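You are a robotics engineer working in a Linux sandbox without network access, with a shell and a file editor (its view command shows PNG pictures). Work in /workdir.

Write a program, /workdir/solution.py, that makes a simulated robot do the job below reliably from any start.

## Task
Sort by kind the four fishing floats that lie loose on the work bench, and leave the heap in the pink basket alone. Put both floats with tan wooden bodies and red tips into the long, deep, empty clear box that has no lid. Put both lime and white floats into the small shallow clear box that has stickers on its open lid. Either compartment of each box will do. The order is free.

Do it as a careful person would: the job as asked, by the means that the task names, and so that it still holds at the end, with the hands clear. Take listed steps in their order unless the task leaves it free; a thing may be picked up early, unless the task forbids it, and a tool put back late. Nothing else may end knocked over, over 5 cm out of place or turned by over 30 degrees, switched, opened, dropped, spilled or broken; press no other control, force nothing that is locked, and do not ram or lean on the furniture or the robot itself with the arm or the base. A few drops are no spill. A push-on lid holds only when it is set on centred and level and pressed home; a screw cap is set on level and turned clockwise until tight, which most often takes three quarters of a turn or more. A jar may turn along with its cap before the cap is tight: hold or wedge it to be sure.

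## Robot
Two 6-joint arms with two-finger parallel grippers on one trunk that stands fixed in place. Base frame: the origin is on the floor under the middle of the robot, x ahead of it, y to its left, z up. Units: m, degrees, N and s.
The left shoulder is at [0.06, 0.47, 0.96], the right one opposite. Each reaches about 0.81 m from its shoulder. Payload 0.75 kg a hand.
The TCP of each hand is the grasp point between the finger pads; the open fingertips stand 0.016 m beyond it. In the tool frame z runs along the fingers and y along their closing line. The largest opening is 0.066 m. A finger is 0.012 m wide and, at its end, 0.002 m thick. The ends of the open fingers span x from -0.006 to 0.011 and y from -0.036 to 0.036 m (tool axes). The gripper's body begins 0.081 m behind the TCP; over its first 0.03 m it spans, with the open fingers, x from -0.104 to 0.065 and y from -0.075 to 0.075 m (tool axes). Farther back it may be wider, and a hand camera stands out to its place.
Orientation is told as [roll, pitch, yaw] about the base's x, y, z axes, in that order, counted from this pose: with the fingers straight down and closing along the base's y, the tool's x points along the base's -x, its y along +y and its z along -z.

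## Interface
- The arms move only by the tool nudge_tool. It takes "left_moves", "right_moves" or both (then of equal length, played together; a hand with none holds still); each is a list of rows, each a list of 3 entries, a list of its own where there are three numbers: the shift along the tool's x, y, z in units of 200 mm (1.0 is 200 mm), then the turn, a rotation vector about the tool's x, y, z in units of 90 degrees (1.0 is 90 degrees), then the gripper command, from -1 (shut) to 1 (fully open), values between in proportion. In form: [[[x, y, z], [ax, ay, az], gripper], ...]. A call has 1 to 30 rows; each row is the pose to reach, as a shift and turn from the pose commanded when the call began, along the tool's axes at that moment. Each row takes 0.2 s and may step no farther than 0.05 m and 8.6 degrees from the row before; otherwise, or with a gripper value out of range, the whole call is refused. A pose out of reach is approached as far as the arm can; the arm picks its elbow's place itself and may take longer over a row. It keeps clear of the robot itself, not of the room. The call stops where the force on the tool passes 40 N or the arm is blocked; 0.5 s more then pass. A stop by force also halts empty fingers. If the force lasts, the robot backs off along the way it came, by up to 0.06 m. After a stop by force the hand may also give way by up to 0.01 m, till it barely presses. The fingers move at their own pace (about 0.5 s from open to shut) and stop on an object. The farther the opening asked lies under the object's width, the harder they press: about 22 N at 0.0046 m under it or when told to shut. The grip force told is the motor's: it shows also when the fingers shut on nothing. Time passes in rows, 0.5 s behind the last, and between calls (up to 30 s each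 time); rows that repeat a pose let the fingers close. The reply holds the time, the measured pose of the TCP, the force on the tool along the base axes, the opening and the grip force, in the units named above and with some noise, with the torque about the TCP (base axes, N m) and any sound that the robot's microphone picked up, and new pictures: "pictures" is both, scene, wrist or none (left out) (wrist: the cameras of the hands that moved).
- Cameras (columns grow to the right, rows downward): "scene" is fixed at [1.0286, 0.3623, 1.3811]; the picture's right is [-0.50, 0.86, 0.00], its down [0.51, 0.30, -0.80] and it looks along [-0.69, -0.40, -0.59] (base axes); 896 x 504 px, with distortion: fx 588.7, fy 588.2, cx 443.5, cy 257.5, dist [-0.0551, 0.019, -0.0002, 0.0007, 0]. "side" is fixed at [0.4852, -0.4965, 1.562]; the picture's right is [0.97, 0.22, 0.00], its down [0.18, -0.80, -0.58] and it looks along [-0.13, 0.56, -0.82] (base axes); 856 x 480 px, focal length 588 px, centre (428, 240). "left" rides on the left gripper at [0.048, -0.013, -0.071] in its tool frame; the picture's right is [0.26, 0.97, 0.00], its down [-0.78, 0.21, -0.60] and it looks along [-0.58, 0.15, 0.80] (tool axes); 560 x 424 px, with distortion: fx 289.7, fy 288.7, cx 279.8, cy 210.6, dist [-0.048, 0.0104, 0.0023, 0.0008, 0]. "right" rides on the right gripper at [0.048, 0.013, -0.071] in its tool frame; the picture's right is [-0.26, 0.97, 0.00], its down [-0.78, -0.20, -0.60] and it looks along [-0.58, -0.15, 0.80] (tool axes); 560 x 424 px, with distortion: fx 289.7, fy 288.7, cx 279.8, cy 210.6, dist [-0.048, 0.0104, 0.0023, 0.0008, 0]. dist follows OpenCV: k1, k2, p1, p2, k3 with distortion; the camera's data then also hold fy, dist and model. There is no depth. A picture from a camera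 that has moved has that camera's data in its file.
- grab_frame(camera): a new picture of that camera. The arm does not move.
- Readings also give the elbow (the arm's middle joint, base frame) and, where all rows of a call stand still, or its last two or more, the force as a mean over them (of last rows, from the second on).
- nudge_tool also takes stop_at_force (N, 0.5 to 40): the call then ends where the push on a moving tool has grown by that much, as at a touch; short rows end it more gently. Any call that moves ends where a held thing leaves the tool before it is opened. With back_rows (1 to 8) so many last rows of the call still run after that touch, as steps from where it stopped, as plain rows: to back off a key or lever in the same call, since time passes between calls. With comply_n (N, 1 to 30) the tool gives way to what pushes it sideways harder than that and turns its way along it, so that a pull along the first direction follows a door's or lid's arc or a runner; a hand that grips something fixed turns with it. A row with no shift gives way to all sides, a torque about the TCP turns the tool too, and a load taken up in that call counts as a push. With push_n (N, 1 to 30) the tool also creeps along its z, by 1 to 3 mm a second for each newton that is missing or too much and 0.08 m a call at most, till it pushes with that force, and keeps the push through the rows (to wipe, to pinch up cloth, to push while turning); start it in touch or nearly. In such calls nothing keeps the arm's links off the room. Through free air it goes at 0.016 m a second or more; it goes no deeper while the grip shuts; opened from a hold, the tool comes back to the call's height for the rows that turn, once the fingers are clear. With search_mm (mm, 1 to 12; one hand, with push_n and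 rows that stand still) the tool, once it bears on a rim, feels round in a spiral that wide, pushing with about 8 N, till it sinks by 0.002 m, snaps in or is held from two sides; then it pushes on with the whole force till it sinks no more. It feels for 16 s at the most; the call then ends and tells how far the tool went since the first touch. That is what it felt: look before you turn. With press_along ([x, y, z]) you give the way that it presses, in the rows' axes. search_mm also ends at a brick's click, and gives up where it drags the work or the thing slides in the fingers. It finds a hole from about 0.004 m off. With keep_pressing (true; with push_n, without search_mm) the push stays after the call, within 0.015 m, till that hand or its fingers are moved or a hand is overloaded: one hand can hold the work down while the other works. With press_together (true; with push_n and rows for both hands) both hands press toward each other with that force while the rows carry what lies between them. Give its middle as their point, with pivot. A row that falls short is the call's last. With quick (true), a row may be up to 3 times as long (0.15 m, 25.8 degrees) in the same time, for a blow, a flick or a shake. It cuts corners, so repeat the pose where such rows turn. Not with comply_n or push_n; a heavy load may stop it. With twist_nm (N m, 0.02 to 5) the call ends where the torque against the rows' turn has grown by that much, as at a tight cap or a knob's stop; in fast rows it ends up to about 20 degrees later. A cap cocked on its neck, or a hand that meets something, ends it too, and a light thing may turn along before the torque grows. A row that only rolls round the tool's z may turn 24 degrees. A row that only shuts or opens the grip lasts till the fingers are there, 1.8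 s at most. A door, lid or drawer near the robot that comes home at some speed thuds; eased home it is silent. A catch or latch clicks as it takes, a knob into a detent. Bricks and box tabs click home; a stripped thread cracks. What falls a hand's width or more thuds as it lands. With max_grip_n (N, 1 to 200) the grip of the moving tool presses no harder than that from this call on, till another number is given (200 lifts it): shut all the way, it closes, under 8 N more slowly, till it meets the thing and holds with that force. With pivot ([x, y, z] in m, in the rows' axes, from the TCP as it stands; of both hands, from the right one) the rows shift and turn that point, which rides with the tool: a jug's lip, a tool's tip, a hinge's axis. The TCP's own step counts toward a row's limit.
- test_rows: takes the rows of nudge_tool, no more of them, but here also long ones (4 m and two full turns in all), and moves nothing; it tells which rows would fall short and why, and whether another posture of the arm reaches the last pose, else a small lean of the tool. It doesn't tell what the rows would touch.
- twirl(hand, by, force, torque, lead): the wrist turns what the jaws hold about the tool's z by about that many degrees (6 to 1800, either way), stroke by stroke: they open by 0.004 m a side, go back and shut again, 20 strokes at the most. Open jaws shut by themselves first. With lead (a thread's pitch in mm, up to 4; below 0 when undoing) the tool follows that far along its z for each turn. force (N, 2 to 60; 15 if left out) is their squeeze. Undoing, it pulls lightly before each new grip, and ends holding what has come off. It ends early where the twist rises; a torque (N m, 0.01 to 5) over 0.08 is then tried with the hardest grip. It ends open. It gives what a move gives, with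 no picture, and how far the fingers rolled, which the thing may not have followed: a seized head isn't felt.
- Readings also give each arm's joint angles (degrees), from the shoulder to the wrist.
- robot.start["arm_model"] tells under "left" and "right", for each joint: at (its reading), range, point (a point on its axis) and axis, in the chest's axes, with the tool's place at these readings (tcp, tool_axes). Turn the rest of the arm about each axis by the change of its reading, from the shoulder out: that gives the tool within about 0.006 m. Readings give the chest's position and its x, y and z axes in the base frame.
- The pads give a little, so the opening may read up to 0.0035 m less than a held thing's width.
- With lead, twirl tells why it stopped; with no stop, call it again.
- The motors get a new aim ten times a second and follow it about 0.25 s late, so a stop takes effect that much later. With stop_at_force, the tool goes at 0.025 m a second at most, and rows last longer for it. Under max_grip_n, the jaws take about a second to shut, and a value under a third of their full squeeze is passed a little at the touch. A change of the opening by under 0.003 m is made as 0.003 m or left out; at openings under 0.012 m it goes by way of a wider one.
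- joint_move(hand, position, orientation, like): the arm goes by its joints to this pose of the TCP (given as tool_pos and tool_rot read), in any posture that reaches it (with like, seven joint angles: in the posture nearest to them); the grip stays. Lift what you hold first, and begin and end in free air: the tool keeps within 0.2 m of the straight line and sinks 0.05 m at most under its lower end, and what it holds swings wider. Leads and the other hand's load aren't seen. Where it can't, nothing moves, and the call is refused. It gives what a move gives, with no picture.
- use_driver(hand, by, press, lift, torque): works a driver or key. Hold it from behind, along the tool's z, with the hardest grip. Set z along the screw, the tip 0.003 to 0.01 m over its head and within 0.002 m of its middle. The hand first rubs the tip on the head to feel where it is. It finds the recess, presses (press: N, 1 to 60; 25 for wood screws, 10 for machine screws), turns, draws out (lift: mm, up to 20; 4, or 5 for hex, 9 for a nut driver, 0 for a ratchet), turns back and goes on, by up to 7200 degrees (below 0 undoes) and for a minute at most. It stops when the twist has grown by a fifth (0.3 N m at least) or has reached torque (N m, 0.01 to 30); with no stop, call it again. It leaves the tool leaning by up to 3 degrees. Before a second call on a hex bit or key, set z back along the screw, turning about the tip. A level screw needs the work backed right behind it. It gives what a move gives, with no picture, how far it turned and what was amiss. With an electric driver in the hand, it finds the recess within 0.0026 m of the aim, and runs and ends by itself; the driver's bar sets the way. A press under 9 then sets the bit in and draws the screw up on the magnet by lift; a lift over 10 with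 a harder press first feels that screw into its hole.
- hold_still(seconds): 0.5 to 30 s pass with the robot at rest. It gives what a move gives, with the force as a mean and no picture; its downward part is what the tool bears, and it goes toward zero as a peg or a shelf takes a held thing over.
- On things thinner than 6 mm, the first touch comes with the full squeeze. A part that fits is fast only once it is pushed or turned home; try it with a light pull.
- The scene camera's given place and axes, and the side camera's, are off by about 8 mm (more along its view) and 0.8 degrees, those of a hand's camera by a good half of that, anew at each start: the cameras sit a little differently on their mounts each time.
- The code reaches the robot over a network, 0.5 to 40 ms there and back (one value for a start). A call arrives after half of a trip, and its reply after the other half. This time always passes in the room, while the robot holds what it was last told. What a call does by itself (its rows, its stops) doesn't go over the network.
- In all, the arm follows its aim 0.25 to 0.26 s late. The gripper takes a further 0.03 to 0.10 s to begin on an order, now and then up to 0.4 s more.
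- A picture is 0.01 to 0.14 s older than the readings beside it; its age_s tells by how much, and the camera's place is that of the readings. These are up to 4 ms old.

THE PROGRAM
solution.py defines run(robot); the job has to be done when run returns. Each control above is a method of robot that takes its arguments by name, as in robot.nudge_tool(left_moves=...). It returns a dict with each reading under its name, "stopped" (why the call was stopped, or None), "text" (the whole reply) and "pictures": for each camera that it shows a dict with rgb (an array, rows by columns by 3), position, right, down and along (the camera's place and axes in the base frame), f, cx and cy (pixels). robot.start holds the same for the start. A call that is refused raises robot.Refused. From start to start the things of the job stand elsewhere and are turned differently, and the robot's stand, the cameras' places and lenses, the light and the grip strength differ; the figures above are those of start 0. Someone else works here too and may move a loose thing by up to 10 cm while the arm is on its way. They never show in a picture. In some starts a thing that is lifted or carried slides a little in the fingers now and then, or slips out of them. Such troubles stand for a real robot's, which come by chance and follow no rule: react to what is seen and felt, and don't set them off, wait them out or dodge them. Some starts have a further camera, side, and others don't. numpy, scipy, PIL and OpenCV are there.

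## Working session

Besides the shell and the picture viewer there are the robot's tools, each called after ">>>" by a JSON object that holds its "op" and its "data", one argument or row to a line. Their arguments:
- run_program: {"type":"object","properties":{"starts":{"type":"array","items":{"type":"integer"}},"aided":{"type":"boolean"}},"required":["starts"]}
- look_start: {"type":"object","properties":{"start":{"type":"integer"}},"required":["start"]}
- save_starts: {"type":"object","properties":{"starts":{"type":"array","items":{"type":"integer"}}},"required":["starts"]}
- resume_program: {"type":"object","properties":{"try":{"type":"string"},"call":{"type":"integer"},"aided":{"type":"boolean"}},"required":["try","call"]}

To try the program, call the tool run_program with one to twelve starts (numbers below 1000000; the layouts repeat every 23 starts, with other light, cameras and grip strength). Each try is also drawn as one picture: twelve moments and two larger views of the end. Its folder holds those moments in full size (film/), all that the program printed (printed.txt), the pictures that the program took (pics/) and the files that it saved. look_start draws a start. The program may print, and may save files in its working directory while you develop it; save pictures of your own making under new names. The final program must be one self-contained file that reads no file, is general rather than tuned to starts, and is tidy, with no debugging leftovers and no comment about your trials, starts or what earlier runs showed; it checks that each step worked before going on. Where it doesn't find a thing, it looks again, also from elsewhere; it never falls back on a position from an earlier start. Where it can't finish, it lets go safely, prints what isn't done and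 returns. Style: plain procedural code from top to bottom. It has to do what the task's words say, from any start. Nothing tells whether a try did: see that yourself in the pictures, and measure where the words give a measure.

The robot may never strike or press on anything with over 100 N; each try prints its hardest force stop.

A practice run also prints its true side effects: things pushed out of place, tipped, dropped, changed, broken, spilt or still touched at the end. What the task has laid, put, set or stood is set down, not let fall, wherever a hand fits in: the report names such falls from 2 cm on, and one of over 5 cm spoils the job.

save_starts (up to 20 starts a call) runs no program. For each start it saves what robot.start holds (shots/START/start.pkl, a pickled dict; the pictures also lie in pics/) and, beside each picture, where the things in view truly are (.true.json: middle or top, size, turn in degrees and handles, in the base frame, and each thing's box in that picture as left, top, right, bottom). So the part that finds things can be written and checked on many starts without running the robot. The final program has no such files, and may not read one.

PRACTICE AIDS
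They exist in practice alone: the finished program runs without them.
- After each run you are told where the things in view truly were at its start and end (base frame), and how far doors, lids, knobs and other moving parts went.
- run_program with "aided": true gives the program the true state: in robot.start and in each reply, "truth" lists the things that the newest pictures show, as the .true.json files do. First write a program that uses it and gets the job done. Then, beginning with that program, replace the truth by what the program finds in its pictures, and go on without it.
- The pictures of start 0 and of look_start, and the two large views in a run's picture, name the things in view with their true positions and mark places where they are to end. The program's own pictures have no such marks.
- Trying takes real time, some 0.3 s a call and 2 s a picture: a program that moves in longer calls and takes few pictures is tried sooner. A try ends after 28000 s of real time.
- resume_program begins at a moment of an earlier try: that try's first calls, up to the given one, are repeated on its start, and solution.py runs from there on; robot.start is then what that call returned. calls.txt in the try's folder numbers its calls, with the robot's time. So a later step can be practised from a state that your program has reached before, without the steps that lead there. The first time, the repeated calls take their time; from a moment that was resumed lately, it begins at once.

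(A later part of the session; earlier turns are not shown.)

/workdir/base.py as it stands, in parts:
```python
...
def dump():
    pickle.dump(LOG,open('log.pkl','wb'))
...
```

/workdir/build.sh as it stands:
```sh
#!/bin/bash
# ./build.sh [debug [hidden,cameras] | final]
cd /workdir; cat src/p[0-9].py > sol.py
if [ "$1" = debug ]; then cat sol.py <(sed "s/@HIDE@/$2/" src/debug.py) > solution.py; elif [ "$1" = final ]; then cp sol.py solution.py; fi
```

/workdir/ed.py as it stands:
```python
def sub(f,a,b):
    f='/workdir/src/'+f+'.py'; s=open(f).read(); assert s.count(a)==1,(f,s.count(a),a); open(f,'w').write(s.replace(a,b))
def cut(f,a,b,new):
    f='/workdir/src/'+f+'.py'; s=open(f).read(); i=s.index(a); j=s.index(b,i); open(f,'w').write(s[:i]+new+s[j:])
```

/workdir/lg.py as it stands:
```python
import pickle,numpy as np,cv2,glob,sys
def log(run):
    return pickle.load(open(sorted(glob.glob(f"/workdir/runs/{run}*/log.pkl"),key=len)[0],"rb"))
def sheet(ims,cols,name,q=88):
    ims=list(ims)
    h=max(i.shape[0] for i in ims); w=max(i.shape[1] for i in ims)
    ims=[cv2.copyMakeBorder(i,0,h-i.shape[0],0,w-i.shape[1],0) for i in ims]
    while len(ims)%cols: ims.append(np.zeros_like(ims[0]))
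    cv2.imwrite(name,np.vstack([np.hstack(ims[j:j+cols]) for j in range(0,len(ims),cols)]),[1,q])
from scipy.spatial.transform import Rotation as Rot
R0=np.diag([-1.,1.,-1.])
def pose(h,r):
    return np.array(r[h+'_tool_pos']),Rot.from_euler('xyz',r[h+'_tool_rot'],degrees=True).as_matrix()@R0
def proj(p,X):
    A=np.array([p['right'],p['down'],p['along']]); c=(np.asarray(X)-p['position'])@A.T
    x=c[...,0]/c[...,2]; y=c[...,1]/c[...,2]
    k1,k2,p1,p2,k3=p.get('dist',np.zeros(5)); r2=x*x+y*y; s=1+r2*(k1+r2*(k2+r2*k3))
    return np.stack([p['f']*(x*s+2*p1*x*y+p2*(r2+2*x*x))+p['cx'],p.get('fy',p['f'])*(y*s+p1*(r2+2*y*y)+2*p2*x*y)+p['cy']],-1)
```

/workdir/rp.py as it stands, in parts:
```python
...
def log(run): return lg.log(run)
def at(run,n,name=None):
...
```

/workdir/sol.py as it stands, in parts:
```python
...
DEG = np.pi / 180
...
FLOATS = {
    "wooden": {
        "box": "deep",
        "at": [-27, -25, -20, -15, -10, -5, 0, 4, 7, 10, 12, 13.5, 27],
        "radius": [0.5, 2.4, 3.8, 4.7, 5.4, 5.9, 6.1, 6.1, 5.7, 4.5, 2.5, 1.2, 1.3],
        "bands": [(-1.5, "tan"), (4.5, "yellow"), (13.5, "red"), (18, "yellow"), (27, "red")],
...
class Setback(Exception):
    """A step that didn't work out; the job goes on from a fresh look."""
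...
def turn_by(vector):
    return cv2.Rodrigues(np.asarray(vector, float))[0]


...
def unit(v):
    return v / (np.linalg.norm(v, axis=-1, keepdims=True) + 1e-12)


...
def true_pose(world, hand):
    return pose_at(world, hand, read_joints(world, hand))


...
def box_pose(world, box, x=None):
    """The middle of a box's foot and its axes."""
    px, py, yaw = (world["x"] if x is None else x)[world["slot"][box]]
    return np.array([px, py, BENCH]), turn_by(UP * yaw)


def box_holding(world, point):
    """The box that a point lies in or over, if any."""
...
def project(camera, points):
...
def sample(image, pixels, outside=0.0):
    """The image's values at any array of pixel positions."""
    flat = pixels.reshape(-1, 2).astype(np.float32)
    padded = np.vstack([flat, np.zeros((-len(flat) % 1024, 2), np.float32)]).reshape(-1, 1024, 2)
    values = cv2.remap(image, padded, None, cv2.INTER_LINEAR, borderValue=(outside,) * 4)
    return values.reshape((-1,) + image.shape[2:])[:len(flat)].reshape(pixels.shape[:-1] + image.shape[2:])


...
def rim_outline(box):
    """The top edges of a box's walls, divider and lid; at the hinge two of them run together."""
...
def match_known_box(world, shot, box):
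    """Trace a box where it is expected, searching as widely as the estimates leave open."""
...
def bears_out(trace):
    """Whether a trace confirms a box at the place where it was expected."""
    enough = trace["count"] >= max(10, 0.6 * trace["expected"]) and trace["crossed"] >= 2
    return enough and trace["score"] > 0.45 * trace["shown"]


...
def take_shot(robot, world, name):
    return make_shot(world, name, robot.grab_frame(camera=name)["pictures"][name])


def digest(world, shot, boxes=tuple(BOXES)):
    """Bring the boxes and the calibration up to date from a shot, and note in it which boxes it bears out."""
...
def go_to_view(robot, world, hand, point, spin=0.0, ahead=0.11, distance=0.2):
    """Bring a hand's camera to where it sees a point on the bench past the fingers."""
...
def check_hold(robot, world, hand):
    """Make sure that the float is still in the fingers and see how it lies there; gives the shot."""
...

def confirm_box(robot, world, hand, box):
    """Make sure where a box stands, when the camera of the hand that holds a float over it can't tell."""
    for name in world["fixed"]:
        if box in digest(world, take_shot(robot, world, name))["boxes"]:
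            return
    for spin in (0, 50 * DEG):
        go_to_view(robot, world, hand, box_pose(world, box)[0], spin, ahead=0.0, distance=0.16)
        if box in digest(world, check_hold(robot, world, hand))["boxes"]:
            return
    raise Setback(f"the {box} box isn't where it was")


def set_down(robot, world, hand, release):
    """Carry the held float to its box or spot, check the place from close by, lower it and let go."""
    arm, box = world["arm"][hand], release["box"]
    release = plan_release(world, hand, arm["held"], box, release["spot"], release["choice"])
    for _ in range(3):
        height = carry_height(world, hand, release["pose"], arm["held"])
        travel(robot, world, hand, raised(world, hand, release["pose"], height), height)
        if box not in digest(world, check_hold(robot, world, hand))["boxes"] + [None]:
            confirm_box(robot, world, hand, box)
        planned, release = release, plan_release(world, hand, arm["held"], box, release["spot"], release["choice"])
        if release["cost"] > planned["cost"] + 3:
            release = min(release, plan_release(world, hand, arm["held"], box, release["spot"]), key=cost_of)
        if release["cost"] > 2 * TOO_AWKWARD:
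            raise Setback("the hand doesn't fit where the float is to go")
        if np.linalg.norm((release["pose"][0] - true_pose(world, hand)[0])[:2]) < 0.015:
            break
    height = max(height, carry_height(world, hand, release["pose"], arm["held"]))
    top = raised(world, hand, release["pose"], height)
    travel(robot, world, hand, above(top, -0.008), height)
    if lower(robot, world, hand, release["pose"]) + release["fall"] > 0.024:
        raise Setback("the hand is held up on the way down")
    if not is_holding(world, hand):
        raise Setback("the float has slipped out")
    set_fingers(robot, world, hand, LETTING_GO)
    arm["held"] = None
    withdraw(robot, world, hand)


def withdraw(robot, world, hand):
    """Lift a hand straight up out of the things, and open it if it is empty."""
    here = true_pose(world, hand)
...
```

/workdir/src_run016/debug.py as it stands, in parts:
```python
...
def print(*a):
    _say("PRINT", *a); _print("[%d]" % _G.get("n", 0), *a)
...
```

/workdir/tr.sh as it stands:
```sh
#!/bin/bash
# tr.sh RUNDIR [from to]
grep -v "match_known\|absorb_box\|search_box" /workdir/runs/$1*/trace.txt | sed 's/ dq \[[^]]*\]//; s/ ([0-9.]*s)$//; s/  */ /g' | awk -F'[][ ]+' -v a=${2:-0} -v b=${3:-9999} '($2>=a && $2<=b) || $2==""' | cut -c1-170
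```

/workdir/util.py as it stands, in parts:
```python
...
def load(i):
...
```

```bash
cd /workdir && cat > t40.py <<'EOF'
# how often does the hand's picture over a box accept a wrong (stale) box place?
import sys,glob,pickle,numpy as np,copy
from rp import *
runs=[d.split('/')[-1] for a in sys.argv[2:] for d in sorted(glob.glob('runs/'+a+'*')) if glob.glob(d+'/log.pkl')]
rng=np.random.default_rng(0); rows=[]
def shares(tr,shot,box):
    if not tr['expected']: return (0,0,0,0)
    m,sp,_=S.rim_outline(box); iv=S.sample(shot['clear'],S.project(tr['camera'],m))>.99
    lw=abs(S.unit(sp)[:,0])>.7
    good=np.array([any((abs(p-q).max()<1e-9) for q in tr['middles']) for p in m])
    return (int((good&lw).sum()),int((iv&lw).sum()),int((good&~lw).sum()),int((iv&~lw).sum()))
for run in runs:
    L=log(run); prev=False
    for n,(name,kw,r,s) in enumerate(L):
        if name!='grab_frame' or kw['camera'] not in S.HANDS: continue
        held=s['held'][kw['camera']]
        use=held and prev; prev=bool(held)
        if not use: continue
        w,shot,im=at(run,n); box=S.FLOATS[held['kind']]['box']
        tcp=S.true_pose(w,kw['camera'])[0]
        if S.box_holding(w,tcp)!=box: continue
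        slot=w['slot'][box]
        T=[t for t in r.get('truth') or [] if t['name']==('deep' if box=='deep' else 'labelled')+' sorting box']
        if T and np.linalg.norm(np.array(T[0]['centre'][:2])-w['x'][slot][:2])>.015: continue
        for k in range(9):
            x=w['x'].copy(); a=x[slot[2]]
            if k:
                d=rng.uniform(.02,.09); ang=a+(rng.integers(4)*np.pi/2+rng.normal()*.08 if k%2 else rng.uniform(0,7))
                x[slot]+=[d*np.cos(ang),d*np.sin(ang),0]
            v=dict(w,x=x,cov=w['cov'].copy()); v['cov'][slot,slot]+=(0.006*S.BOX_SPREAD)**2
            tr=S.match_known_box(v,shot,box)
            rows.append(dict(run=run,n=n,box=box,k=k,shift=(x-w['x'])[slot][:2]@S.turn_by(S.UP*a)[:2,:2],ok=tr['expected']>=15 and S.bears_out(tr),count=tr['count'],expected=tr['expected'],score=tr['score'],shown=tr['shown'],sh=shares(tr,shot,box)))
pickle.dump(rows,open(sys.argv[1],'wb'))
EOF
export OMP_NUM_THREADS=1; (time python t40.py a40.pkl 009 010 017 2>&1 | tail -5) & (python t40.py b40.pkl 011 012 014 2>&1 | tail -5); wait
python - <<'EOF'
import pickle,numpy as np
R=pickle.load(open('/workdir/a40.pkl','rb'))+pickle.load(open('/workdir/b40.pkl','rb'))
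for box in ('deep','shallow'):
    t=[r for r in R if r['box']==box and r['k']==0]; f=[r for r in R if r['box']==box and r['k']]
    print(box,'true accepted',sum(r['ok'] for r in t),len(t),'false accepted',sum(r['ok'] for r in f),len(f))
    print(' true cross shares',sorted(round(r['sh'][2]/max(r['sh'][3],1),2) for r in t if r['ok'])[:15])
    print(' true length shares',sorted(round(r['sh'][0]/max(r['sh'][1],1),2) for r in t if r['ok'])[:15])
    for r in f:
        if r['ok']: print('  ',r['run'],r['n'],(r['shift']*1000).round(),r['count'],r['expected'],r['sh'],round(r['score']/r['shown'],2))
EOF
```

```text
deep true accepted 78 80 false accepted 29 640
 true cross shares [0.6, 0.6, 0.7, 0.7, 0.71, 0.73, 0.77, 0.78, 0.79, 0.79, 0.79, 0.8, 0.8, 0.82, 0.83]
 true length shares [0.57, 0.64, 0.74, 0.76, 0.81, 0.82, 0.82, 0.83, 0.83, 0.83, 0.83, 0.83, 0.84, 0.84, 0.84]
   009_start10 114 [ 23. -11.] 23 34 (19, 19, 4, 15) 0.55
   009_start5 37 [ 3. 51.] 14 16 (12, 14, 2, 2) 0.56
   009_start6 137 [-1. 40.] 17 19 (13, 15, 4, 4) 0.67
   009_start8 37 [ 23. -25.] 23 35 (16, 18, 7, 17) 0.53
   009_start9 141 [21. -1.] 21 35 (17, 19, 4, 16) 0.48
   009_start9 141 [-40.   8.] 19 31 (15, 19, 4, 12) 0.47
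   009_start9 177 [20. 10.] 18 30 (16, 18, 2, 12) 0.49
   009_start9 219 [82.  2.] 13 21 (11, 12, 2, 9) 0.53
   009_start9 219 [ 4. 50.] 14 16 (12, 13, 2, 3) 0.54
   010_start13 73 [60.  3.] 16 24 (14, 15, 2, 9) 0.58
   010_start15 39 [-3. 28.] 16 18 (6, 7, 10, 11) 0.68
   010_start15 39 [ 1. 26.] 16 18 (6, 7, 10, 11) 0.67
   010_start15 110 [-84.  -3.] 11 17 (6, 7, 5, 10) 0.5
   010_start22 70 [52. -7.] 17 25 (14, 15, 3, 10) 0.58
   011_start12 69 [ 0. 41.] 15 18 (12, 15, 3, 3) 0.63
   011_start12 114 [ 23. -11.] 21 35 (13, 16, 8, 19) 0.48
   011_start14 108 [ 12. -18.] 24 33 (17, 18, 7, 15) 0.58
   011_start18 108 [ 0. 48.] 14 16 (12, 14, 2, 2) 0.57
   011_start20 56 [  6. -22.] 25 31 (18, 19, 7, 12) 0.7
   011_start32 69 [57. 16.] 15 20 (13, 13, 2, 7) 0.65
   011_start32 69 [-23.   0.] 19 29 (17, 19, 2, 10) 0.49
   011_start33 71 [ 23. -25.] 23 31 (17, 19, 6, 12) 0.58
   012_start20 77 [-82.   1.] 14 23 (12, 13, 2, 10) 0.51
   012_start20 77 [28. -3.] 19 31 (17, 19, 2, 12) 0.5
   012_start43 80 [ 21. -11.] 22 36 (17, 19, 5, 17) 0.55
   014_start20 39 [56.  3.] 14 20 (12, 12, 2, 8) 0.59
   014_start20 39 [ 38. -22.] 15 25 (13, 14, 2, 11) 0.49
   014_start43 45 [47. -0.] 16 22 (13, 14, 3, 8) 0.61
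   014_start43 45 [48.  8.] 16 22 (13, 14, 3, 8) 0.58
shallow true accepted 76 78 false accepted 55 624
 true cross shares [0.64, 0.69, 0.75, 0.75, 0.77, 0.77, 0.78, 0.78, 0.79, 0.8, 0.81, 0.82, 0.82, 0.83, 0.83]
 true length shares [0.6, 0.6, 0.75, 0.75, 0.8, 0.8, 0.8, 0.8, 0.82, 0.82, 0.82, 0.83, 0.87, 0.88, 0.88]
   009_start10 37 [-65.  -3.] 15 22 (5, 11, 10, 11) 0.6
   009_start10 77 [ 0. 41.] 14 19 (6, 10, 8, 9) 0.53
   009_start10 263 [-63.   3.] 12 17 (4, 8, 8, 9) 0.6
   009_start11 112 [  2. -42.] 15 25 (5, 13, 10, 12) 0.53
   009_start4 106 [ -1. -41.] 14 20 (6, 11, 8, 9) 0.67
   009_start4 138 [  6. -22.] 26 35 (8, 14, 18, 21) 0.79
   009_start5 140 [ -4. -47.] 15 22 (7, 13, 8, 9) 0.6
   009_start7 103 [-7. 64.] 17 23 (3, 4, 14, 19) 0.79
   009_start7 171 [ -1. -33.] 15 25 (3, 8, 12, 17) 0.51
   009_start8 73 [64. -1.] 14 21 (7, 7, 7, 14) 0.57
   009_start8 142 [  7. -66.] 17 21 (5, 8, 12, 13) 0.59
   009_start8 142 [ -4. -73.] 13 19 (3, 8, 10, 11) 0.66
   010_start13 39 [ 7. 70.] 15 18 (4, 6, 11, 12) 1.02
   010_start17 72 [  1. -22.] 15 20 (4, 8, 11, 12) 0.83
   010_start19 113 [-59.   5.] 15 24 (5, 10, 10, 14) 0.49
   010_start19 179 [66.  4.] 11 18 (7, 9, 4, 9) 0.75
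   010_start19 179 [46.  4.] 14 23 (10, 10, 4, 13) 0.58
   010_start19 179 [  4. -78.] 20 27 (15, 16, 5, 11) 0.53
   010_start19 179 [-75.   9.] 16 23 (13, 14, 3, 9) 0.65
   010_start22 176 [-68.  -1.] 14 19 (7, 11, 7, 8) 0.59
   017_start109 41 [58. -2.] 15 24 (6, 7, 9, 17) 0.66
   017_start109 41 [62.  7.] 19 22 (5, 6, 14, 16) 0.86
   017_start113 40 [-58.  -1.] 16 20 (8, 11, 8, 9) 0.74
   017_start113 40 [69. -7.] 11 15 (7, 9, 4, 6) 0.85
   011_start12 38 [-65.  -3.] 14 21 (4, 6, 10, 15) 0.75
   011_start14 76 [  1. -88.] 17 27 (9, 9, 8, 18) 0.62
   011_start14 144 [  1. -29.] 20 33 (6, 14, 14, 19) 0.55
   011_start14 144 [-1. 59.] 12 19 (2, 6, 10, 13) 0.62
   011_start14 144 [-63.  -7.] 10 16 (2, 8, 8, 8) 0.59
   011_start14 144 [48.  4.] 15 23 (11, 11, 4, 12) 0.62
   011_start18 76 [ -7. -87.] 17 19 (7, 8, 10, 11) 0.63
   011_start20 96 [ 10. -27.] 13 19 (2, 7, 11, 12) 0.72
   011_start30 150 [-3. 20.] 24 35 (10, 19, 14, 16) 0.52
   011_start30 150 [-4. 78.] 13 21 (8, 9, 5, 12) 0.5
   011_start30 150 [ 26. -83.] 25 29 (16, 18, 9, 11) 0.59
   011_start30 225 [58. -1.] 22 34 (15, 18, 7, 16) 0.48
   011_start32 141 [25. -4.] 22 34 (17, 21, 5, 13) 0.53
   011_start33 38 [  6. -56.] 19 28 (6, 9, 13, 19) 0.64
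   011_start33 177 [-19.  11.] 11 15 (6, 9, 5, 6) 0.5
   012_start20 115 [-70.   1.] 15 24 (5, 11, 10, 13) 0.54
   012_start24 104 [-36.  -1.] 18 26 (11, 14, 7, 12) 0.52
   012_start24 104 [ -3. -70.] 15 24 (8, 12, 7, 12) 0.46
   012_start26 38 [ -1. -48.] 17 25 (3, 5, 14, 20) 0.7
   012_start27 74 [ -4. -78.] 18 22 (9, 10, 9, 12) 0.71
   012_start27 142 [-20.   0.] 15 25 (9, 11, 6, 14) 0.53
   012_start28 38 [  1. -22.] 17 22 (2, 5, 15, 17) 0.91
   012_start28 38 [  0. -80.] 17 21 (9, 11, 8, 10) 0.68
   012_start28 106 [  2. -40.] 19 27 (8, 12, 11, 15) 0.45
   012_start28 106 [-45.  -2.] 19 28 (12, 16, 7, 12) 0.51
   012_start43 151 [  7. -68.] 13 21 (4, 9, 9, 12) 0.52
   014_start34 162 [ 2. 22.] 14 17 (3, 5, 11, 12) 0.6
   014_start38 164 [  4. -22.] 22 35 (6, 17, 16, 18) 0.74
   014_start38 164 [ -2. -24.] 22 36 (6, 17, 16, 19) 0.72
   014_start39 38 [-21.   1.] 15 25 (9, 10, 6, 15) 0.49
   014_start43 168 [  4. -85.] 20 29 (12, 12, 8, 17) 0.57
real	0m44.179s
user	0m40.858s
sys	0m0.744s
```

```bash
cd /workdir && sed -n 56,108p runs/016_start113/calls.txt | tr '\n' ';'; ls runs/016_start113/pics/*.png | xargs -n1 basename | tr '\n' ' '; ./tr.sh 017_start113 68 90
```

```text
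56 106.2 s grab_frame;57 125.3 s nudge_tool;58 125.3 s grab_frame;59 129.6 s nudge_tool;60 129.6 s grab_frame;61 132.5 s nudge_tool;62 133.5 s nudge_tool;63 134.4 s nudge_tool;64 135.3 s nudge_tool;65 136.3 s nudge_tool;66 137.2 s nudge_tool;67 138.3 s nudge_tool;68 140.5 s nudge_tool;69 142.0 s nudge_tool;70 142.1 s grab_frame;71 147.7 s nudge_tool;72 149.0 s nudge_tool;73 149.0 s grab_frame;74 151.9 s nudge_tool;75 152.8 s nudge_tool;76 153.8 s nudge_tool;77 154.7 s nudge_tool;78 155.7 s nudge_tool;79 156.6 s nudge_tool;80 157.5 s nudge_tool;81 158.4 s nudge_tool;82 159.4 s nudge_tool;83 160.5 s nudge_tool;84 162.9 s nudge_tool;85 162.9 s grab_frame;86 165.9 s nudge_tool;87 166.0 s grab_frame;88 167.9 s nudge_tool;89 168.8 s nudge_tool;90 169.9 s nudge_tool;91 170.8 s nudge_tool;92 171.7 s nudge_tool;93 172.7 s nudge_tool;94 173.6 s nudge_tool;95 174.6 s nudge_tool;96 175.5 s nudge_tool;97 176.4 s nudge_tool;98 177.3 s nudge_tool;99 178.5 s nudge_tool;100 179.8 s nudge_tool;101 182.4 s nudge_tool;102 183.9 s nudge_tool;103 188.9 s nudge_tool;104 188.9 s grab_frame;105 193.8 s nudge_tool;106 193.8 s grab_frame;107 193.8 s grab_frame;108 214.5 s nudge_tool;000_left.png 000_right.png 000_scene.png 000_side.png 006_scene.png 007_side.png 010_left.png 012_left.png 016_left.png 020_right.png 023_right.png 027_right.png 030_scene.png 031_side.png 034_right.png 036_right.png 048_right.png 051_right.png 066_right.png 069_scene.png 070_side.png 073_left.png 075_left.png 087_left.png 091_left.png 104_scene.png 106_left.png 125_left.png 128_scene.png 129_side.png 132_left.png 134_left.png 145_left.png 148_left.png 166_left.png 168_scene.png 169_side.png 172_right.png 174_right.png 183_right.png 186_right.png 201_right.png 203_scene.png 204_side.png 206_left.png 210_right.png [ 68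 137.4] TRUTH wooden float [0.52, 0.138, 0.766] -13.0 4
[ 68 137.4] set_fingers left 0.000 -> 0.0113 12.0N z 777.3
[ 69 138.9] TRUTH wooden float [0.519, 0.137, 0.796] -13.0 4
[ 69 138.9] drive left n4 at [516. 133. 807.] err [-0.4 0.4 0.3] F [-1.7, 1.5, -8.5] w 0.0113
[ 70 138.9] see_held_float (array([ 4. , 0. , 10.2]), array([-1. , 0. , 0.07])) -> (array([ 4.1, 0. , 10.6]), array([-1. , -0. , -0.06]), np.float64(0.9))
[ 70 138.9] plan_release r 20.6 deep [-11. -10. 42. -63. -18. 2.] fall 15
[ 70 138.9] carry_height 0.870
[ 71 144.5] TRUTH wooden float [0.646, 0.093, 0.858] -39.0 36
[ 71 144.5] TRUTH swivel box [1.003, 0.061, 0.777] -132.0 0
[ 72 146.4] TRUTH wooden float [0.675, 0.091, 0.858] -45.0 43
[ 72 146.4] drive left n19 at [666. 91. 870.] err [ 1.2 0.2 -0.3] F [-29.0, 12.1, 1.6] w 0.0113
[ 73 146.4] see_held_float (array([ 4.1, 0. , 10.6]), array([-1. , -0. , -0.06])) -> None
[ 73 146.4] plan_release r 19.8 deep [-11. -10. 42. -64. -18. 1.] fall 15
[ 73 146.4] carry_height 0.870
[ 74 149.3] TRUTH wooden float [0.674, 0.093, 0.849] -46.0 43
[ 74 149.3] drive left n4 at [664. 92. 859.] err [ 0.2 2.2 -2.8] F [6.3, -2.5, 4.1] w 0.0113
[ 75 150.3] TRUTH wooden float [0.674, 0.094, 0.84] -46.0 42
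[ 75 150.3] drive left n1 at [664. 92. 850.] err [ 0.7 2.4 -2.5] F [-4.9, 2.2, 3.8] w 0.0113
[ 76 151.2] TRUTH wooden float [0.675, 0.093, 0.834] -46.0 43
[ 76 151.2] drive left n1 at [665. 92. 844.] err [ 1.4 2.1 -0.3] F [6.5, -3.5, 5.3] w 0.0113
[ 77 152.1] TRUTH wooden float [0.675, 0.093, 0.825] -46.0 43
[ 77 152.1] drive left n1 at [665. 92. 835.] err [ 1.2 2.1 -0.4] F [5.7, -2.1, 5.3] w 0.0113
[ 78 153.1] TRUTH wooden float [0.674, 0.093, 0.814] -46.0 43
[ 78 153.1] drive left n1 at [664. 92. 824.] err [ 0.2 1.9 -1.5] F [7.2, -3.4, 4.7] w 0.0113
[ 79 154.0] TRUTH wooden float [0.673, 0.094, 0.807] -46.0 43
[ 79 154.0] drive left n1 at [664. 92. 817.] err [-0.2 2.2 -0.2] F [-2.3, 0.2, 4.2] w 0.0113
[ 80 154.9] TRUTH wooden float [0.672, 0.094, 0.793] -46.0 42
[ 80 154.9] drive left n1 at [662. 93. 804.] err [-1.4 2.8 -6.6] F [-25.6, 12.2, 5.2] w 0.0113
[ 81 155.9] TRUTH wooden float [0.673, 0.094, 0.792] -46.0 42
[ 81 155.9] drive left n1 at [664. 93. 802.] err [-0.1 2.9 -3.4] F [-14.7, 7.9, 4.4] w 0.0113
[ 82 156.8] TRUTH wooden float [0.675, 0.093, 0.793] -46.0 43
[ 82 156.8] drive left n1 at [665. 92. 803.] err [1.2 2. 0.6] F [-26.1, 11.6, 4.9] w 0.0113
[ 83 157.8] TRUTH wooden float [0.675, 0.094, 0.791] -46.0 43
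[ 83 157.8] drive left n1 at [665. 92. 801.] err [1.2 1.9 1.2] F [-19.6, 9.7, 5.1] w 0.0113
[ 84 158.7] TRUTH wooden float [0.675, 0.093, 0.788] -46.0 43
[ 84 158.7] drive left n1 at [666. 92. 798.] err [2. 1.7 0.1] F [-4.7, 1.8, 3.9] w 0.0113
[ 85 159.6] TRUTH wooden float [0.675, 0.093, 0.785] -46.0 43
[ 85 159.6] drive left n1 at [665. 92. 795.] err [1.4 1.9 0. ] F [-24.2, 11.1, 5.0] w 0.0113
[ 85 159.6] lower short 0.0
[ 86 161.0] TRUTH wooden float [0.673, 0.094, 0.769] -46.0 4
[ 86 161.0] set_fingers left 0.021 -> 0.0212 0.1N z 795.1
[ 87 163.5] drive left n8 at [665. 93. 873.] err [-0.5 1.3 2.7] F [-1.6, 0.3, -8.6] w 0.0212
[ 88 165.1] set_fingers left 0.066 -> 0.0655 0.1N z 880.3
[ 89 170.4] drive left n9 at [577. 204. 934.] err [-1.2 -0. 2. ] F [23.3, -11.4, 0.0] w 0.0655
[ 90 170.4] see_floats left wooden [650.1 239.4 766.4] 323 L0.91 S0.8 | wooden [666.7 91.5 769.4] 314 L0.83 S0.6
[ 90 170.4] PRINT a wooden float is set down in the deep box
```

```bash
cd /workdir && python - <<'EOF'
from ed import *
cut('p5', "def confirm_box(", "def set_down(", '''def confirm_box(robot, world, hand, box):
    """Make sure where a box stands, by the fixed cameras and the hand's own; if need be, the hand backs off."""
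    for spin in (None, 0, 50 * DEG):
        if spin is not None:
            go_to_view(robot, world, hand, box_pose(world, box)[0], spin, ahead=0.0, distance=0.16)
        shots = [digest(world, take_shot(robot, world, name), [box]) for name in world["fixed"]]
        shots.append(digest(world, check_hold(robot, world, hand)))
        if any(box in shot["boxes"] for shot in shots):
            return
    raise Setback(f"the {box} box isn't where it was")


''')
sub('p5', """        if box not in digest(world, check_hold(robot, world, hand))["boxes"] + [None]:
            confirm_box(robot, world, hand, box)
""", """        if box:
            confirm_box(robot, world, hand, box)
        else:
            digest(world, check_hold(robot, world, hand))
""")
sub('p5', """        withdraw(robot, world, hand)
        if box:
            confirm_box(robot, world, hand, box)
        set_down(robot, world, hand, release)
""", """        withdraw(robot, world, hand)
        set_down(robot, world, hand, release)
""")
EOF
./build.sh debug; python lint.py sol.py
```

```text
unused top {'run'}
```

>>> {"op": "run_program", "data": {
  "starts": [46,47,48,49,50,51,52,53],
  "aided": true
}}

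```text
start 46: the program ran to its end; ended at 344 s after 175 calls; force stops 0; side effects: none; picture: runs/018_start46/film.png
truly, at the start (base frame, m): wooden float middle [0.609, 0.201, 0.766], turned -57.0 degrees; deep sorting box middle [0.622, 0.085, 0.791], turned -135.0 degrees; wooden float middle [0.513, 0.127, 0.766], turned 22.0 degrees; large lime float middle [0.383, -0.02, 0.767], turned -83.0 degrees; labelled sorting box middle [0.44, -0.168, 0.775], turned -30.0 degrees; large lime float middle [0.325, 0.014, 0.767], turned 9.0 degrees; labelled sorting box lid middle [0.486, -0.088, 0.785], turned to 179.4 degrees (shut 0.0, open 182.0); white jar lid middle [0.654, -0.046, 0.767], turned -135.0 degrees
truly, at the end (base frame, m): wooden float middle [0.61, 0.048, 0.769], turned -49.0 degrees; deep sorting box middle [0.622, 0.085, 0.791], turned -135.0 degrees; wooden float middle [0.589, 0.038, 0.769], turned -40.0 degrees; large lime float middle [0.474, -0.182, 0.77], turned -124.0 degrees; labelled sorting box middle [0.44, -0.168, 0.775], turned -30.0 degrees; large lime float middle [0.414, -0.154, 0.77], turned 116.0 degrees; dish cloth middle [0.474, -0.575, 0.801], its own corners [[0.465, -0.41, 0.801], [0.312, -0.578, 0.802], [0.481, -0.733, 0.801], [0.633, -0.565, 0.801]], 100% lying open; labelled sorting box lid middle [0.486, -0.088, 0.785], turned to 179.6 degrees (shut 0.0, open 182.0)
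truly, parts that move: labelled sorting box lid turns from 0 (shut) to 182 (open) degrees: 179.4 at the start, 179.4 to 179.6 on the way, 179.6 at the end; scale tare button slides from 0 (shut) to 2 (open) mm: -0 at the start, -0 to -0 on the way, -0 at the end; swivel box lid turns from 0 (shut) to 182 (open) degrees: -0 at the start, -0 to -0 on the way, -0 at the end
[56] a lime float is set down in the shallow box
[91] a lime float is set down in the shallow box
[129] a wooden float is set down in the deep box
[166] a wooden float is set down in the deep box
[175] sorted: 2 of 2 wooden floats in the deep box, 2 of 2 lime floats in the shallow box

start 47: the program ran to its end; ended at 335 s after 177 calls; force stops 0; side effects: none; picture: runs/018_start47/film.png
truly, at the start (base frame, m): wooden float middle [0.567, 0.166, 0.766], turned 179.0 degrees; deep sorting box middle [0.622, 0.085, 0.791], turned -135.0 degrees; wooden float middle [0.442, 0.14, 0.766], turned -99.0 degrees; large lime float middle [0.424, -0.037, 0.767], turned -109.0 degrees; labelled sorting box middle [0.529, -0.104, 0.775], turned -150.0 degrees; large lime float middle [0.294, -0.019, 0.767], turned -88.0 degrees; labelled sorting box lid middle [0.574, -0.184, 0.785], turned to 179.5 degrees (shut 0.0, open 182.0); white jar lid middle [0.654, -0.046, 0.767], turned -135.0 degrees
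truly, at the end (base frame, m): wooden float middle [0.6, 0.038, 0.769], turned 139.0 degrees; deep sorting box middle [0.622, 0.085, 0.791], turned -135.0 degrees; wooden float middle [0.587, 0.031, 0.769], turned -44.0 degrees; large lime float middle [0.502, -0.127, 0.77], turned -178.0 degrees; labelled sorting box middle [0.531, -0.106, 0.775], turned -150.0 degrees; large lime float middle [0.496, -0.109, 0.769], turned -115.0 degrees; dish cloth middle [0.474, -0.575, 0.801], its own corners [[0.465, -0.41, 0.801], [0.312, -0.578, 0.802], [0.481, -0.733, 0.801], [0.633, -0.565, 0.801]], 100% lying open; labelled sorting box lid middle [0.577, -0.186, 0.785], turned to 179.5 degrees (shut 0.0, open 182.0); test glass middle [0.707, -0.311, 0.822], turned -135.0 degrees
truly, parts that move: labelled sorting box lid turns from 0 (shut) to 182 (open) degrees: 179.5 at the start, 179.5 to 179.5 on the way, 179.5 at the end; scale tare button slides from 0 (shut) to 2 (open) mm: -0 at the start, -0 to -0 on the way, -0 at the end; swivel box lid turns from 0 (shut) to 182 (open) degrees: -0 at the start, -0 to -0 on the way, -0 at the end
[59] a wooden float is set down in the deep box
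[93] a lime float is set down in the shallow box
[126] a lime float is set down in the shallow box
[166] a wooden float is set down in the deep box
[177] sorted: 2 of 2 wooden floats in the deep box, 2 of 2 lime floats in the shallow box

start 48: the program ran to its end; ended at 329 s after 179 calls; force stops 0; side effects: none; picture: runs/018_start48/film.png
truly, at the start (base frame, m): wooden float middle [0.561, 0.213, 0.766], turned 6.0 degrees; deep sorting box middle [0.622, 0.085, 0.791], turned -135.0 degrees; wooden float middle [0.509, 0.126, 0.766], turned 50.0 degrees; large lime float middle [0.413, 0.096, 0.767], turned -121.0 degrees; labelled sorting box middle [0.496, -0.168, 0.775], turned -106.0 degrees; large lime float middle [0.313, -0.056, 0.767], turned 111.0 degrees; labelled sorting box lid middle [0.584, -0.194, 0.785], turned to 179.5 degrees (shut 0.0, open 182.0); white jar lid middle [0.654, -0.046, 0.767], turned -135.0 degrees
truly, at the end (base frame, m): wooden float middle [0.596, 0.037, 0.769], turned -49.0 degrees; deep sorting box middle [0.622, 0.085, 0.791], turned -135.0 degrees; wooden float middle [0.611, 0.053, 0.769], turned -48.0 degrees; large lime float middle [0.486, -0.134, 0.77], turned -120.0 degrees; labelled sorting box middle [0.496, -0.168, 0.775], turned -106.0 degrees; large lime float middle [0.518, -0.141, 0.77], turned 105.0 degrees; dish cloth middle [0.474, -0.575, 0.801], its own corners [[0.465, -0.41, 0.801], [0.312, -0.578, 0.802], [0.481, -0.733, 0.801], [0.633, -0.565, 0.801]], 100% lying open; labelled sorting box lid middle [0.584, -0.194, 0.785], turned to 179.5 degrees (shut 0.0, open 182.0); test glass middle [0.707, -0.311, 0.822], turned -135.0 degrees
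truly, parts that move: labelled sorting box lid turns from 0 (shut) to 182 (open) degrees: 179.5 at the start, 179.5 to 179.5 on the way, 179.5 at the end; scale tare button slides from 0 (shut) to 2 (open) mm: -0 at the start, -0 to -0 on the way, -0 at the end; swivel box lid turns from 0 (shut) to 182 (open) degrees: -0 at the start, -0 to -0 on the way, -0 at the end
[56] a lime float is set down in the shallow box
[94] a wooden float is set down in the deep box
[134] a wooden float is set down in the deep box
[170] a lime float is set down in the shallow box
[179] sorted: 2 of 2 wooden floats in the deep box, 2 of 2 lime floats in the shallow box

start 49: the program ran to its end; ended at 341 s after 183 calls; force stops 0; side effects: none; picture: runs/018_start49/film.png
truly, at the start (base frame, m): wooden float middle [0.61, 0.206, 0.766], turned -113.0 degrees; deep sorting box middle [0.622, 0.085, 0.791], turned -135.0 degrees; wooden float middle [0.495, 0.205, 0.766], turned 57.0 degrees; large lime float middle [0.444, -0.06, 0.767], turned 10.0 degrees; labelled sorting box middle [0.516, -0.164, 0.775], turned -133.0 degrees; large lime float middle [0.283, -0.048, 0.767], turned 142.0 degrees; labelled sorting box lid middle [0.583, -0.227, 0.785], turned to 179.5 degrees (shut 0.0, open 182.0); white jar lid middle [0.654, -0.046, 0.767], turned -135.0 degrees
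truly, at the end (base frame, m): wooden float middle [0.588, 0.029, 0.769], turned -43.0 degrees; deep sorting box middle [0.621, 0.085, 0.791], turned -135.0 degrees; wooden float middle [0.592, 0.048, 0.769], turned -44.0 degrees; large lime float middle [0.543, -0.136, 0.77], turned -98.0 degrees; labelled sorting box middle [0.516, -0.164, 0.775], turned -133.0 degrees; large lime float middle [0.487, -0.178, 0.77], turned 137.0 degrees; dish cloth middle [0.474, -0.575, 0.801], its own corners [[0.465, -0.41, 0.801], [0.312, -0.577, 0.802], [0.481, -0.733, 0.801], [0.634, -0.565, 0.801]], 100% lying open; labelled sorting box lid middle [0.583, -0.227, 0.785], turned to 179.5 degrees (shut 0.0, open 182.0)
truly, parts that move: labelled sorting box lid turns from 0 (shut) to 182 (open) degrees: 179.5 at the start, 179.5 to 179.5 on the way, 179.5 at the end; scale tare button slides from 0 (shut) to 2 (open) mm: -0 at the start, -0 to -0 on the way, -0 at the end; swivel box lid turns from 0 (shut) to 182 (open) degrees: -0 at the start, -0 to -0 on the way, -0 at the end; top right small parts cabinet drawer slides from 0 (shut) to 117 (open) mm: 0 at the start, 0 to 0 on the way, 0 at the end
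[58] a lime float is set down in the shallow box
[98] a wooden float is set down in the deep box
[135] a lime float is set down in the shallow box
[174] a wooden float is set down in the deep box
[183] sorted: 2 of 2 wooden floats in the deep box, 2 of 2 lime floats in the shallow box

start 50: the program ran to its end; ended at 332 s after 176 calls; force stops 0; side effects: none; picture: runs/018_start50/film.png
truly, at the start (base frame, m): wooden float middle [0.581, 0.173, 0.766], turned 18.0 degrees; deep sorting box middle [0.617, 0.084, 0.791], turned 46.0 degrees; wooden float middle [0.488, 0.108, 0.766], turned 47.0 degrees; large lime float middle [0.459, 0.006, 0.767], turned 67.0 degrees; labelled sorting box middle [0.468, -0.101, 0.775], turned -128.0 degrees; large lime float middle [0.361, 0.007, 0.767], turned 115.0 degrees; labelled sorting box lid middle [0.54, -0.158, 0.785], turned to 179.5 degrees (shut 0.0, open 182.0)
truly, at the end (base frame, m): wooden float middle [0.615, 0.065, 0.769], turned -37.0 degrees; deep sorting box middle [0.617, 0.084, 0.791], turned 46.0 degrees; wooden float middle [0.582, 0.04, 0.769], turned -27.0 degrees; large lime float middle [0.491, -0.071, 0.77], turned -44.0 degrees; labelled sorting box middle [0.468, -0.101, 0.775], turned -128.0 degrees; large lime float middle [0.454, -0.133, 0.77], turned -39.0 degrees; dish cloth middle [0.474, -0.575, 0.801], its own corners [[0.465, -0.41, 0.801], [0.312, -0.578, 0.802], [0.481, -0.733, 0.801], [0.633, -0.565, 0.801]], 100% lying open; labelled sorting box lid middle [0.54, -0.158, 0.785], turned to 179.5 degrees (shut 0.0, open 182.0); test glass middle [0.707, -0.311, 0.822], turned -135.0 degrees
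truly, parts that move: labelled sorting box lid turns from 0 (shut) to 182 (open) degrees: 179.5 at the start, 179.5 to 179.5 on the way, 179.5 at the end; scale tare button slides from 0 (shut) to 2 (open) mm: -0 at the start, -0 to -0 on the way, -0 at the end; swivel box lid turns from 0 (shut) to 182 (open) degrees: -0 at the start, -0 to -0 on the way, -0 at the end
[60] a wooden float is set down in the deep box
[95] a lime float is set down in the shallow box
[132] a wooden float is set down in the deep box
[167] a lime float is set down in the shallow box
[176] sorted: 2 of 2 wooden floats in the deep box, 2 of 2 lime floats in the shallow box

start 51: the program ran to its end; ended at 1598 s after 654 calls; force stops 0; side effects: none; picture: runs/018_start51/film.png
truly, at the start (base frame, m): wooden float middle [0.534, 0.111, 0.766], turned -140.0 degrees; deep sorting box middle [0.622, 0.085, 0.791], turned -135.0 degrees; wooden float middle [0.411, 0.103, 0.766], turned 91.0 degrees; large lime float middle [0.423, -0.038, 0.767], turned -152.0 degrees; labelled sorting box middle [0.549, -0.164, 0.775], turned -145.0 degrees; large lime float middle [0.338, -0.05, 0.767], turned 59.0 degrees; labelled sorting box lid middle [0.601, -0.24, 0.785], turned to 179.5 degrees (shut 0.0, open 182.0); white jar lid middle [0.654, -0.046, 0.767], turned -135.0 degrees
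truly, at the end (base frame, m): wooden float middle [0.609, 0.052, 0.769], turned -56.0 degrees; deep sorting box middle [0.622, 0.085, 0.791], turned -135.0 degrees; wooden float middle [0.592, 0.033, 0.769], turned 144.0 degrees; large lime float middle [0.529, -0.188, 0.772], turned 126.0 degrees; labelled sorting box middle [0.549, -0.164, 0.775], turned -145.0 degrees; large lime float middle [0.52, -0.174, 0.769], turned 4.0 degrees; dish cloth middle [0.474, -0.575, 0.801], its own corners [[0.465, -0.41, 0.801], [0.312, -0.578, 0.802], [0.481, -0.733, 0.801], [0.633, -0.565, 0.801]], 100% lying open; labelled sorting box lid middle [0.602, -0.24, 0.785], turned to 179.5 degrees (shut 0.0, open 182.0)
truly, parts that move: labelled sorting box lid turns from 0 (shut) to 182 (open) degrees: 179.5 at the start, 179.5 to 179.5 on the way, 179.5 at the end; scale tare button slides from 0 (shut) to 2 (open) mm: -0 at the start, -0 to -0 on the way, -0 at the end; swivel box lid turns from 0 (shut) to 182 (open) degrees: -0 at the start, -0 to -0 on the way, -0 at the end; top right small parts cabinet drawer slides from 0 (shut) to 117 (open) mm: 0 at the start, 0 to 0 on the way, 0 at the end; middle right small parts cabinet drawer slides from 0 (shut) to 117 (open) mm: 0 at the start, 0 to 0 on the way, 0 at the end
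[57] a lime float is set down in the shallow box
[97] a wooden float is set down in the deep box
[136] setback: the lime float isn't to be seen in the shallow box
[176] a wooden float is set down in the deep box
[225] setback: a float can't be found
[274] setback: a float can't be found
[323] setback: a float can't be found
[390] setback: a float can't be found
[439] setback: a float can't be found
[488] setback: a float can't be found
[555] setback: a float can't be found
[604] setback: a float can't be found
[653] setback: a float can't be found
[654] not done, last seen: 2 of 2 wooden floats in the deep box, 1 of 2 lime floats in the shallow box

start 52: the program ran to its end; ended at 324 s after 177 calls; force stops 0; side effects: none; picture: runs/018_start52/film.png
truly, at the start (base frame, m): wooden float middle [0.582, 0.302, 0.766], turned -139.0 degrees; deep sorting box middle [0.607, 0.105, 0.791], turned 57.0 degrees; wooden float middle [0.517, 0.161, 0.766], turned -164.0 degrees; large lime float middle [0.465, 0.039, 0.767], turned 161.0 degrees; labelled sorting box middle [0.516, -0.1, 0.775], turned -95.0 degrees; large lime float middle [0.331, -0.054, 0.767], turned -135.0 degrees; labelled sorting box lid middle [0.608, -0.107, 0.785], turned to 179.5 degrees (shut 0.0, open 182.0); white jar lid middle [0.654, -0.046, 0.767], turned -135.0 degrees
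truly, at the end (base frame, m): wooden float middle [0.591, 0.054, 0.769], turned -39.0 degrees; deep sorting box middle [0.607, 0.105, 0.791], turned 57.0 degrees; wooden float middle [0.646, 0.132, 0.769], turned 148.0 degrees; large lime float middle [0.518, -0.069, 0.77], turned -131.0 degrees; labelled sorting box middle [0.516, -0.1, 0.775], turned -94.0 degrees; large lime float middle [0.522, -0.127, 0.77], turned -56.0 degrees; dish cloth middle [0.474, -0.575, 0.801], its own corners [[0.465, -0.41, 0.801], [0.312, -0.578, 0.802], [0.481, -0.733, 0.801], [0.633, -0.565, 0.801]], 100% lying open; test glass middle [0.707, -0.311, 0.822], turned -135.0 degrees
truly, parts that move: labelled sorting box lid turns from 0 (shut) to 182 (open) degrees: 179.5 at the start, 179.5 to 179.5 on the way, 179.5 at the end; scale tare button slides from 0 (shut) to 2 (open) mm: -0 at the start, -0 to -0 on the way, -0 at the end; swivel box lid turns from 0 (shut) to 182 (open) degrees: -0 at the start, -0 to -0 on the way, -0 at the end
[56] a lime float is set down in the shallow box
[96] a wooden float is set down in the deep box
[133] a wooden float is set down in the deep box
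[168] a lime float is set down in the shallow box
[177] sorted: 2 of 2 wooden floats in the deep box, 2 of 2 lime floats in the shallow box

start 53: the program ran to its end; ended at 422 s after 216 calls; force stops 0; side effects: none; picture: runs/018_start53/film.png
truly, at the start (base frame, m): wooden float middle [0.631, 0.333, 0.766], turned 172.0 degrees; deep sorting box middle [0.658, 0.12, 0.791], turned -135.0 degrees; wooden float middle [0.611, 0.249, 0.766], turned 27.0 degrees; large lime float middle [0.524, 0.047, 0.767], turned -34.0 degrees; labelled sorting box middle [0.507, -0.132, 0.775], turned -134.0 degrees; large lime float middle [0.377, 0.061, 0.767], turned 113.0 degrees; labelled sorting box lid middle [0.574, -0.196, 0.785], turned to 179.5 degrees (shut 0.0, open 182.0); white jar lid middle [0.689, -0.01, 0.767], turned -135.0 degrees
truly, at the end (base frame, m): wooden float middle [0.627, 0.069, 0.769], turned 134.0 degrees; deep sorting box middle [0.658, 0.12, 0.791], turned -135.0 degrees; wooden float middle [0.638, 0.091, 0.769], turned 122.0 degrees; large lime float middle [0.527, -0.109, 0.77], turned 180.0 degrees; labelled sorting box middle [0.508, -0.132, 0.775], turned -134.0 degrees; large lime float middle [0.494, -0.155, 0.77], turned -101.0 degrees; dish cloth middle [0.51, -0.54, 0.801], its own corners [[0.5, -0.374, 0.801], [0.348, -0.542, 0.802], [0.516, -0.697, 0.801], [0.669, -0.53, 0.801]], 100% lying open; labelled sorting box lid middle [0.574, -0.196, 0.785], turned to 179.5 degrees (shut 0.0, open 182.0)
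truly, parts that move: labelled sorting box lid turns from 0 (shut) to 182 (open) degrees: 179.5 at the start, 179.5 to 179.5 on the way, 179.5 at the end; scale tare button slides from 0 (shut) to 2 (open) mm: -0 at the start, -0 to -0 on the way, -0 at the end; swivel box lid turns from 0 (shut) to 182 (open) degrees: -0 at the start, -0 to -0 on the way, -0 at the end
[60] a wooden float is set down in the deep box
[101] a wooden float is set down in the deep box
[139] a lime float is set down in the shallow box
[172] a lime float is set down for the other hand
[207] a lime float is set down in the shallow box
[216] sorted: 2 of 2 wooden floats in the deep box, 2 of 2 lime floats in the shallow box
```

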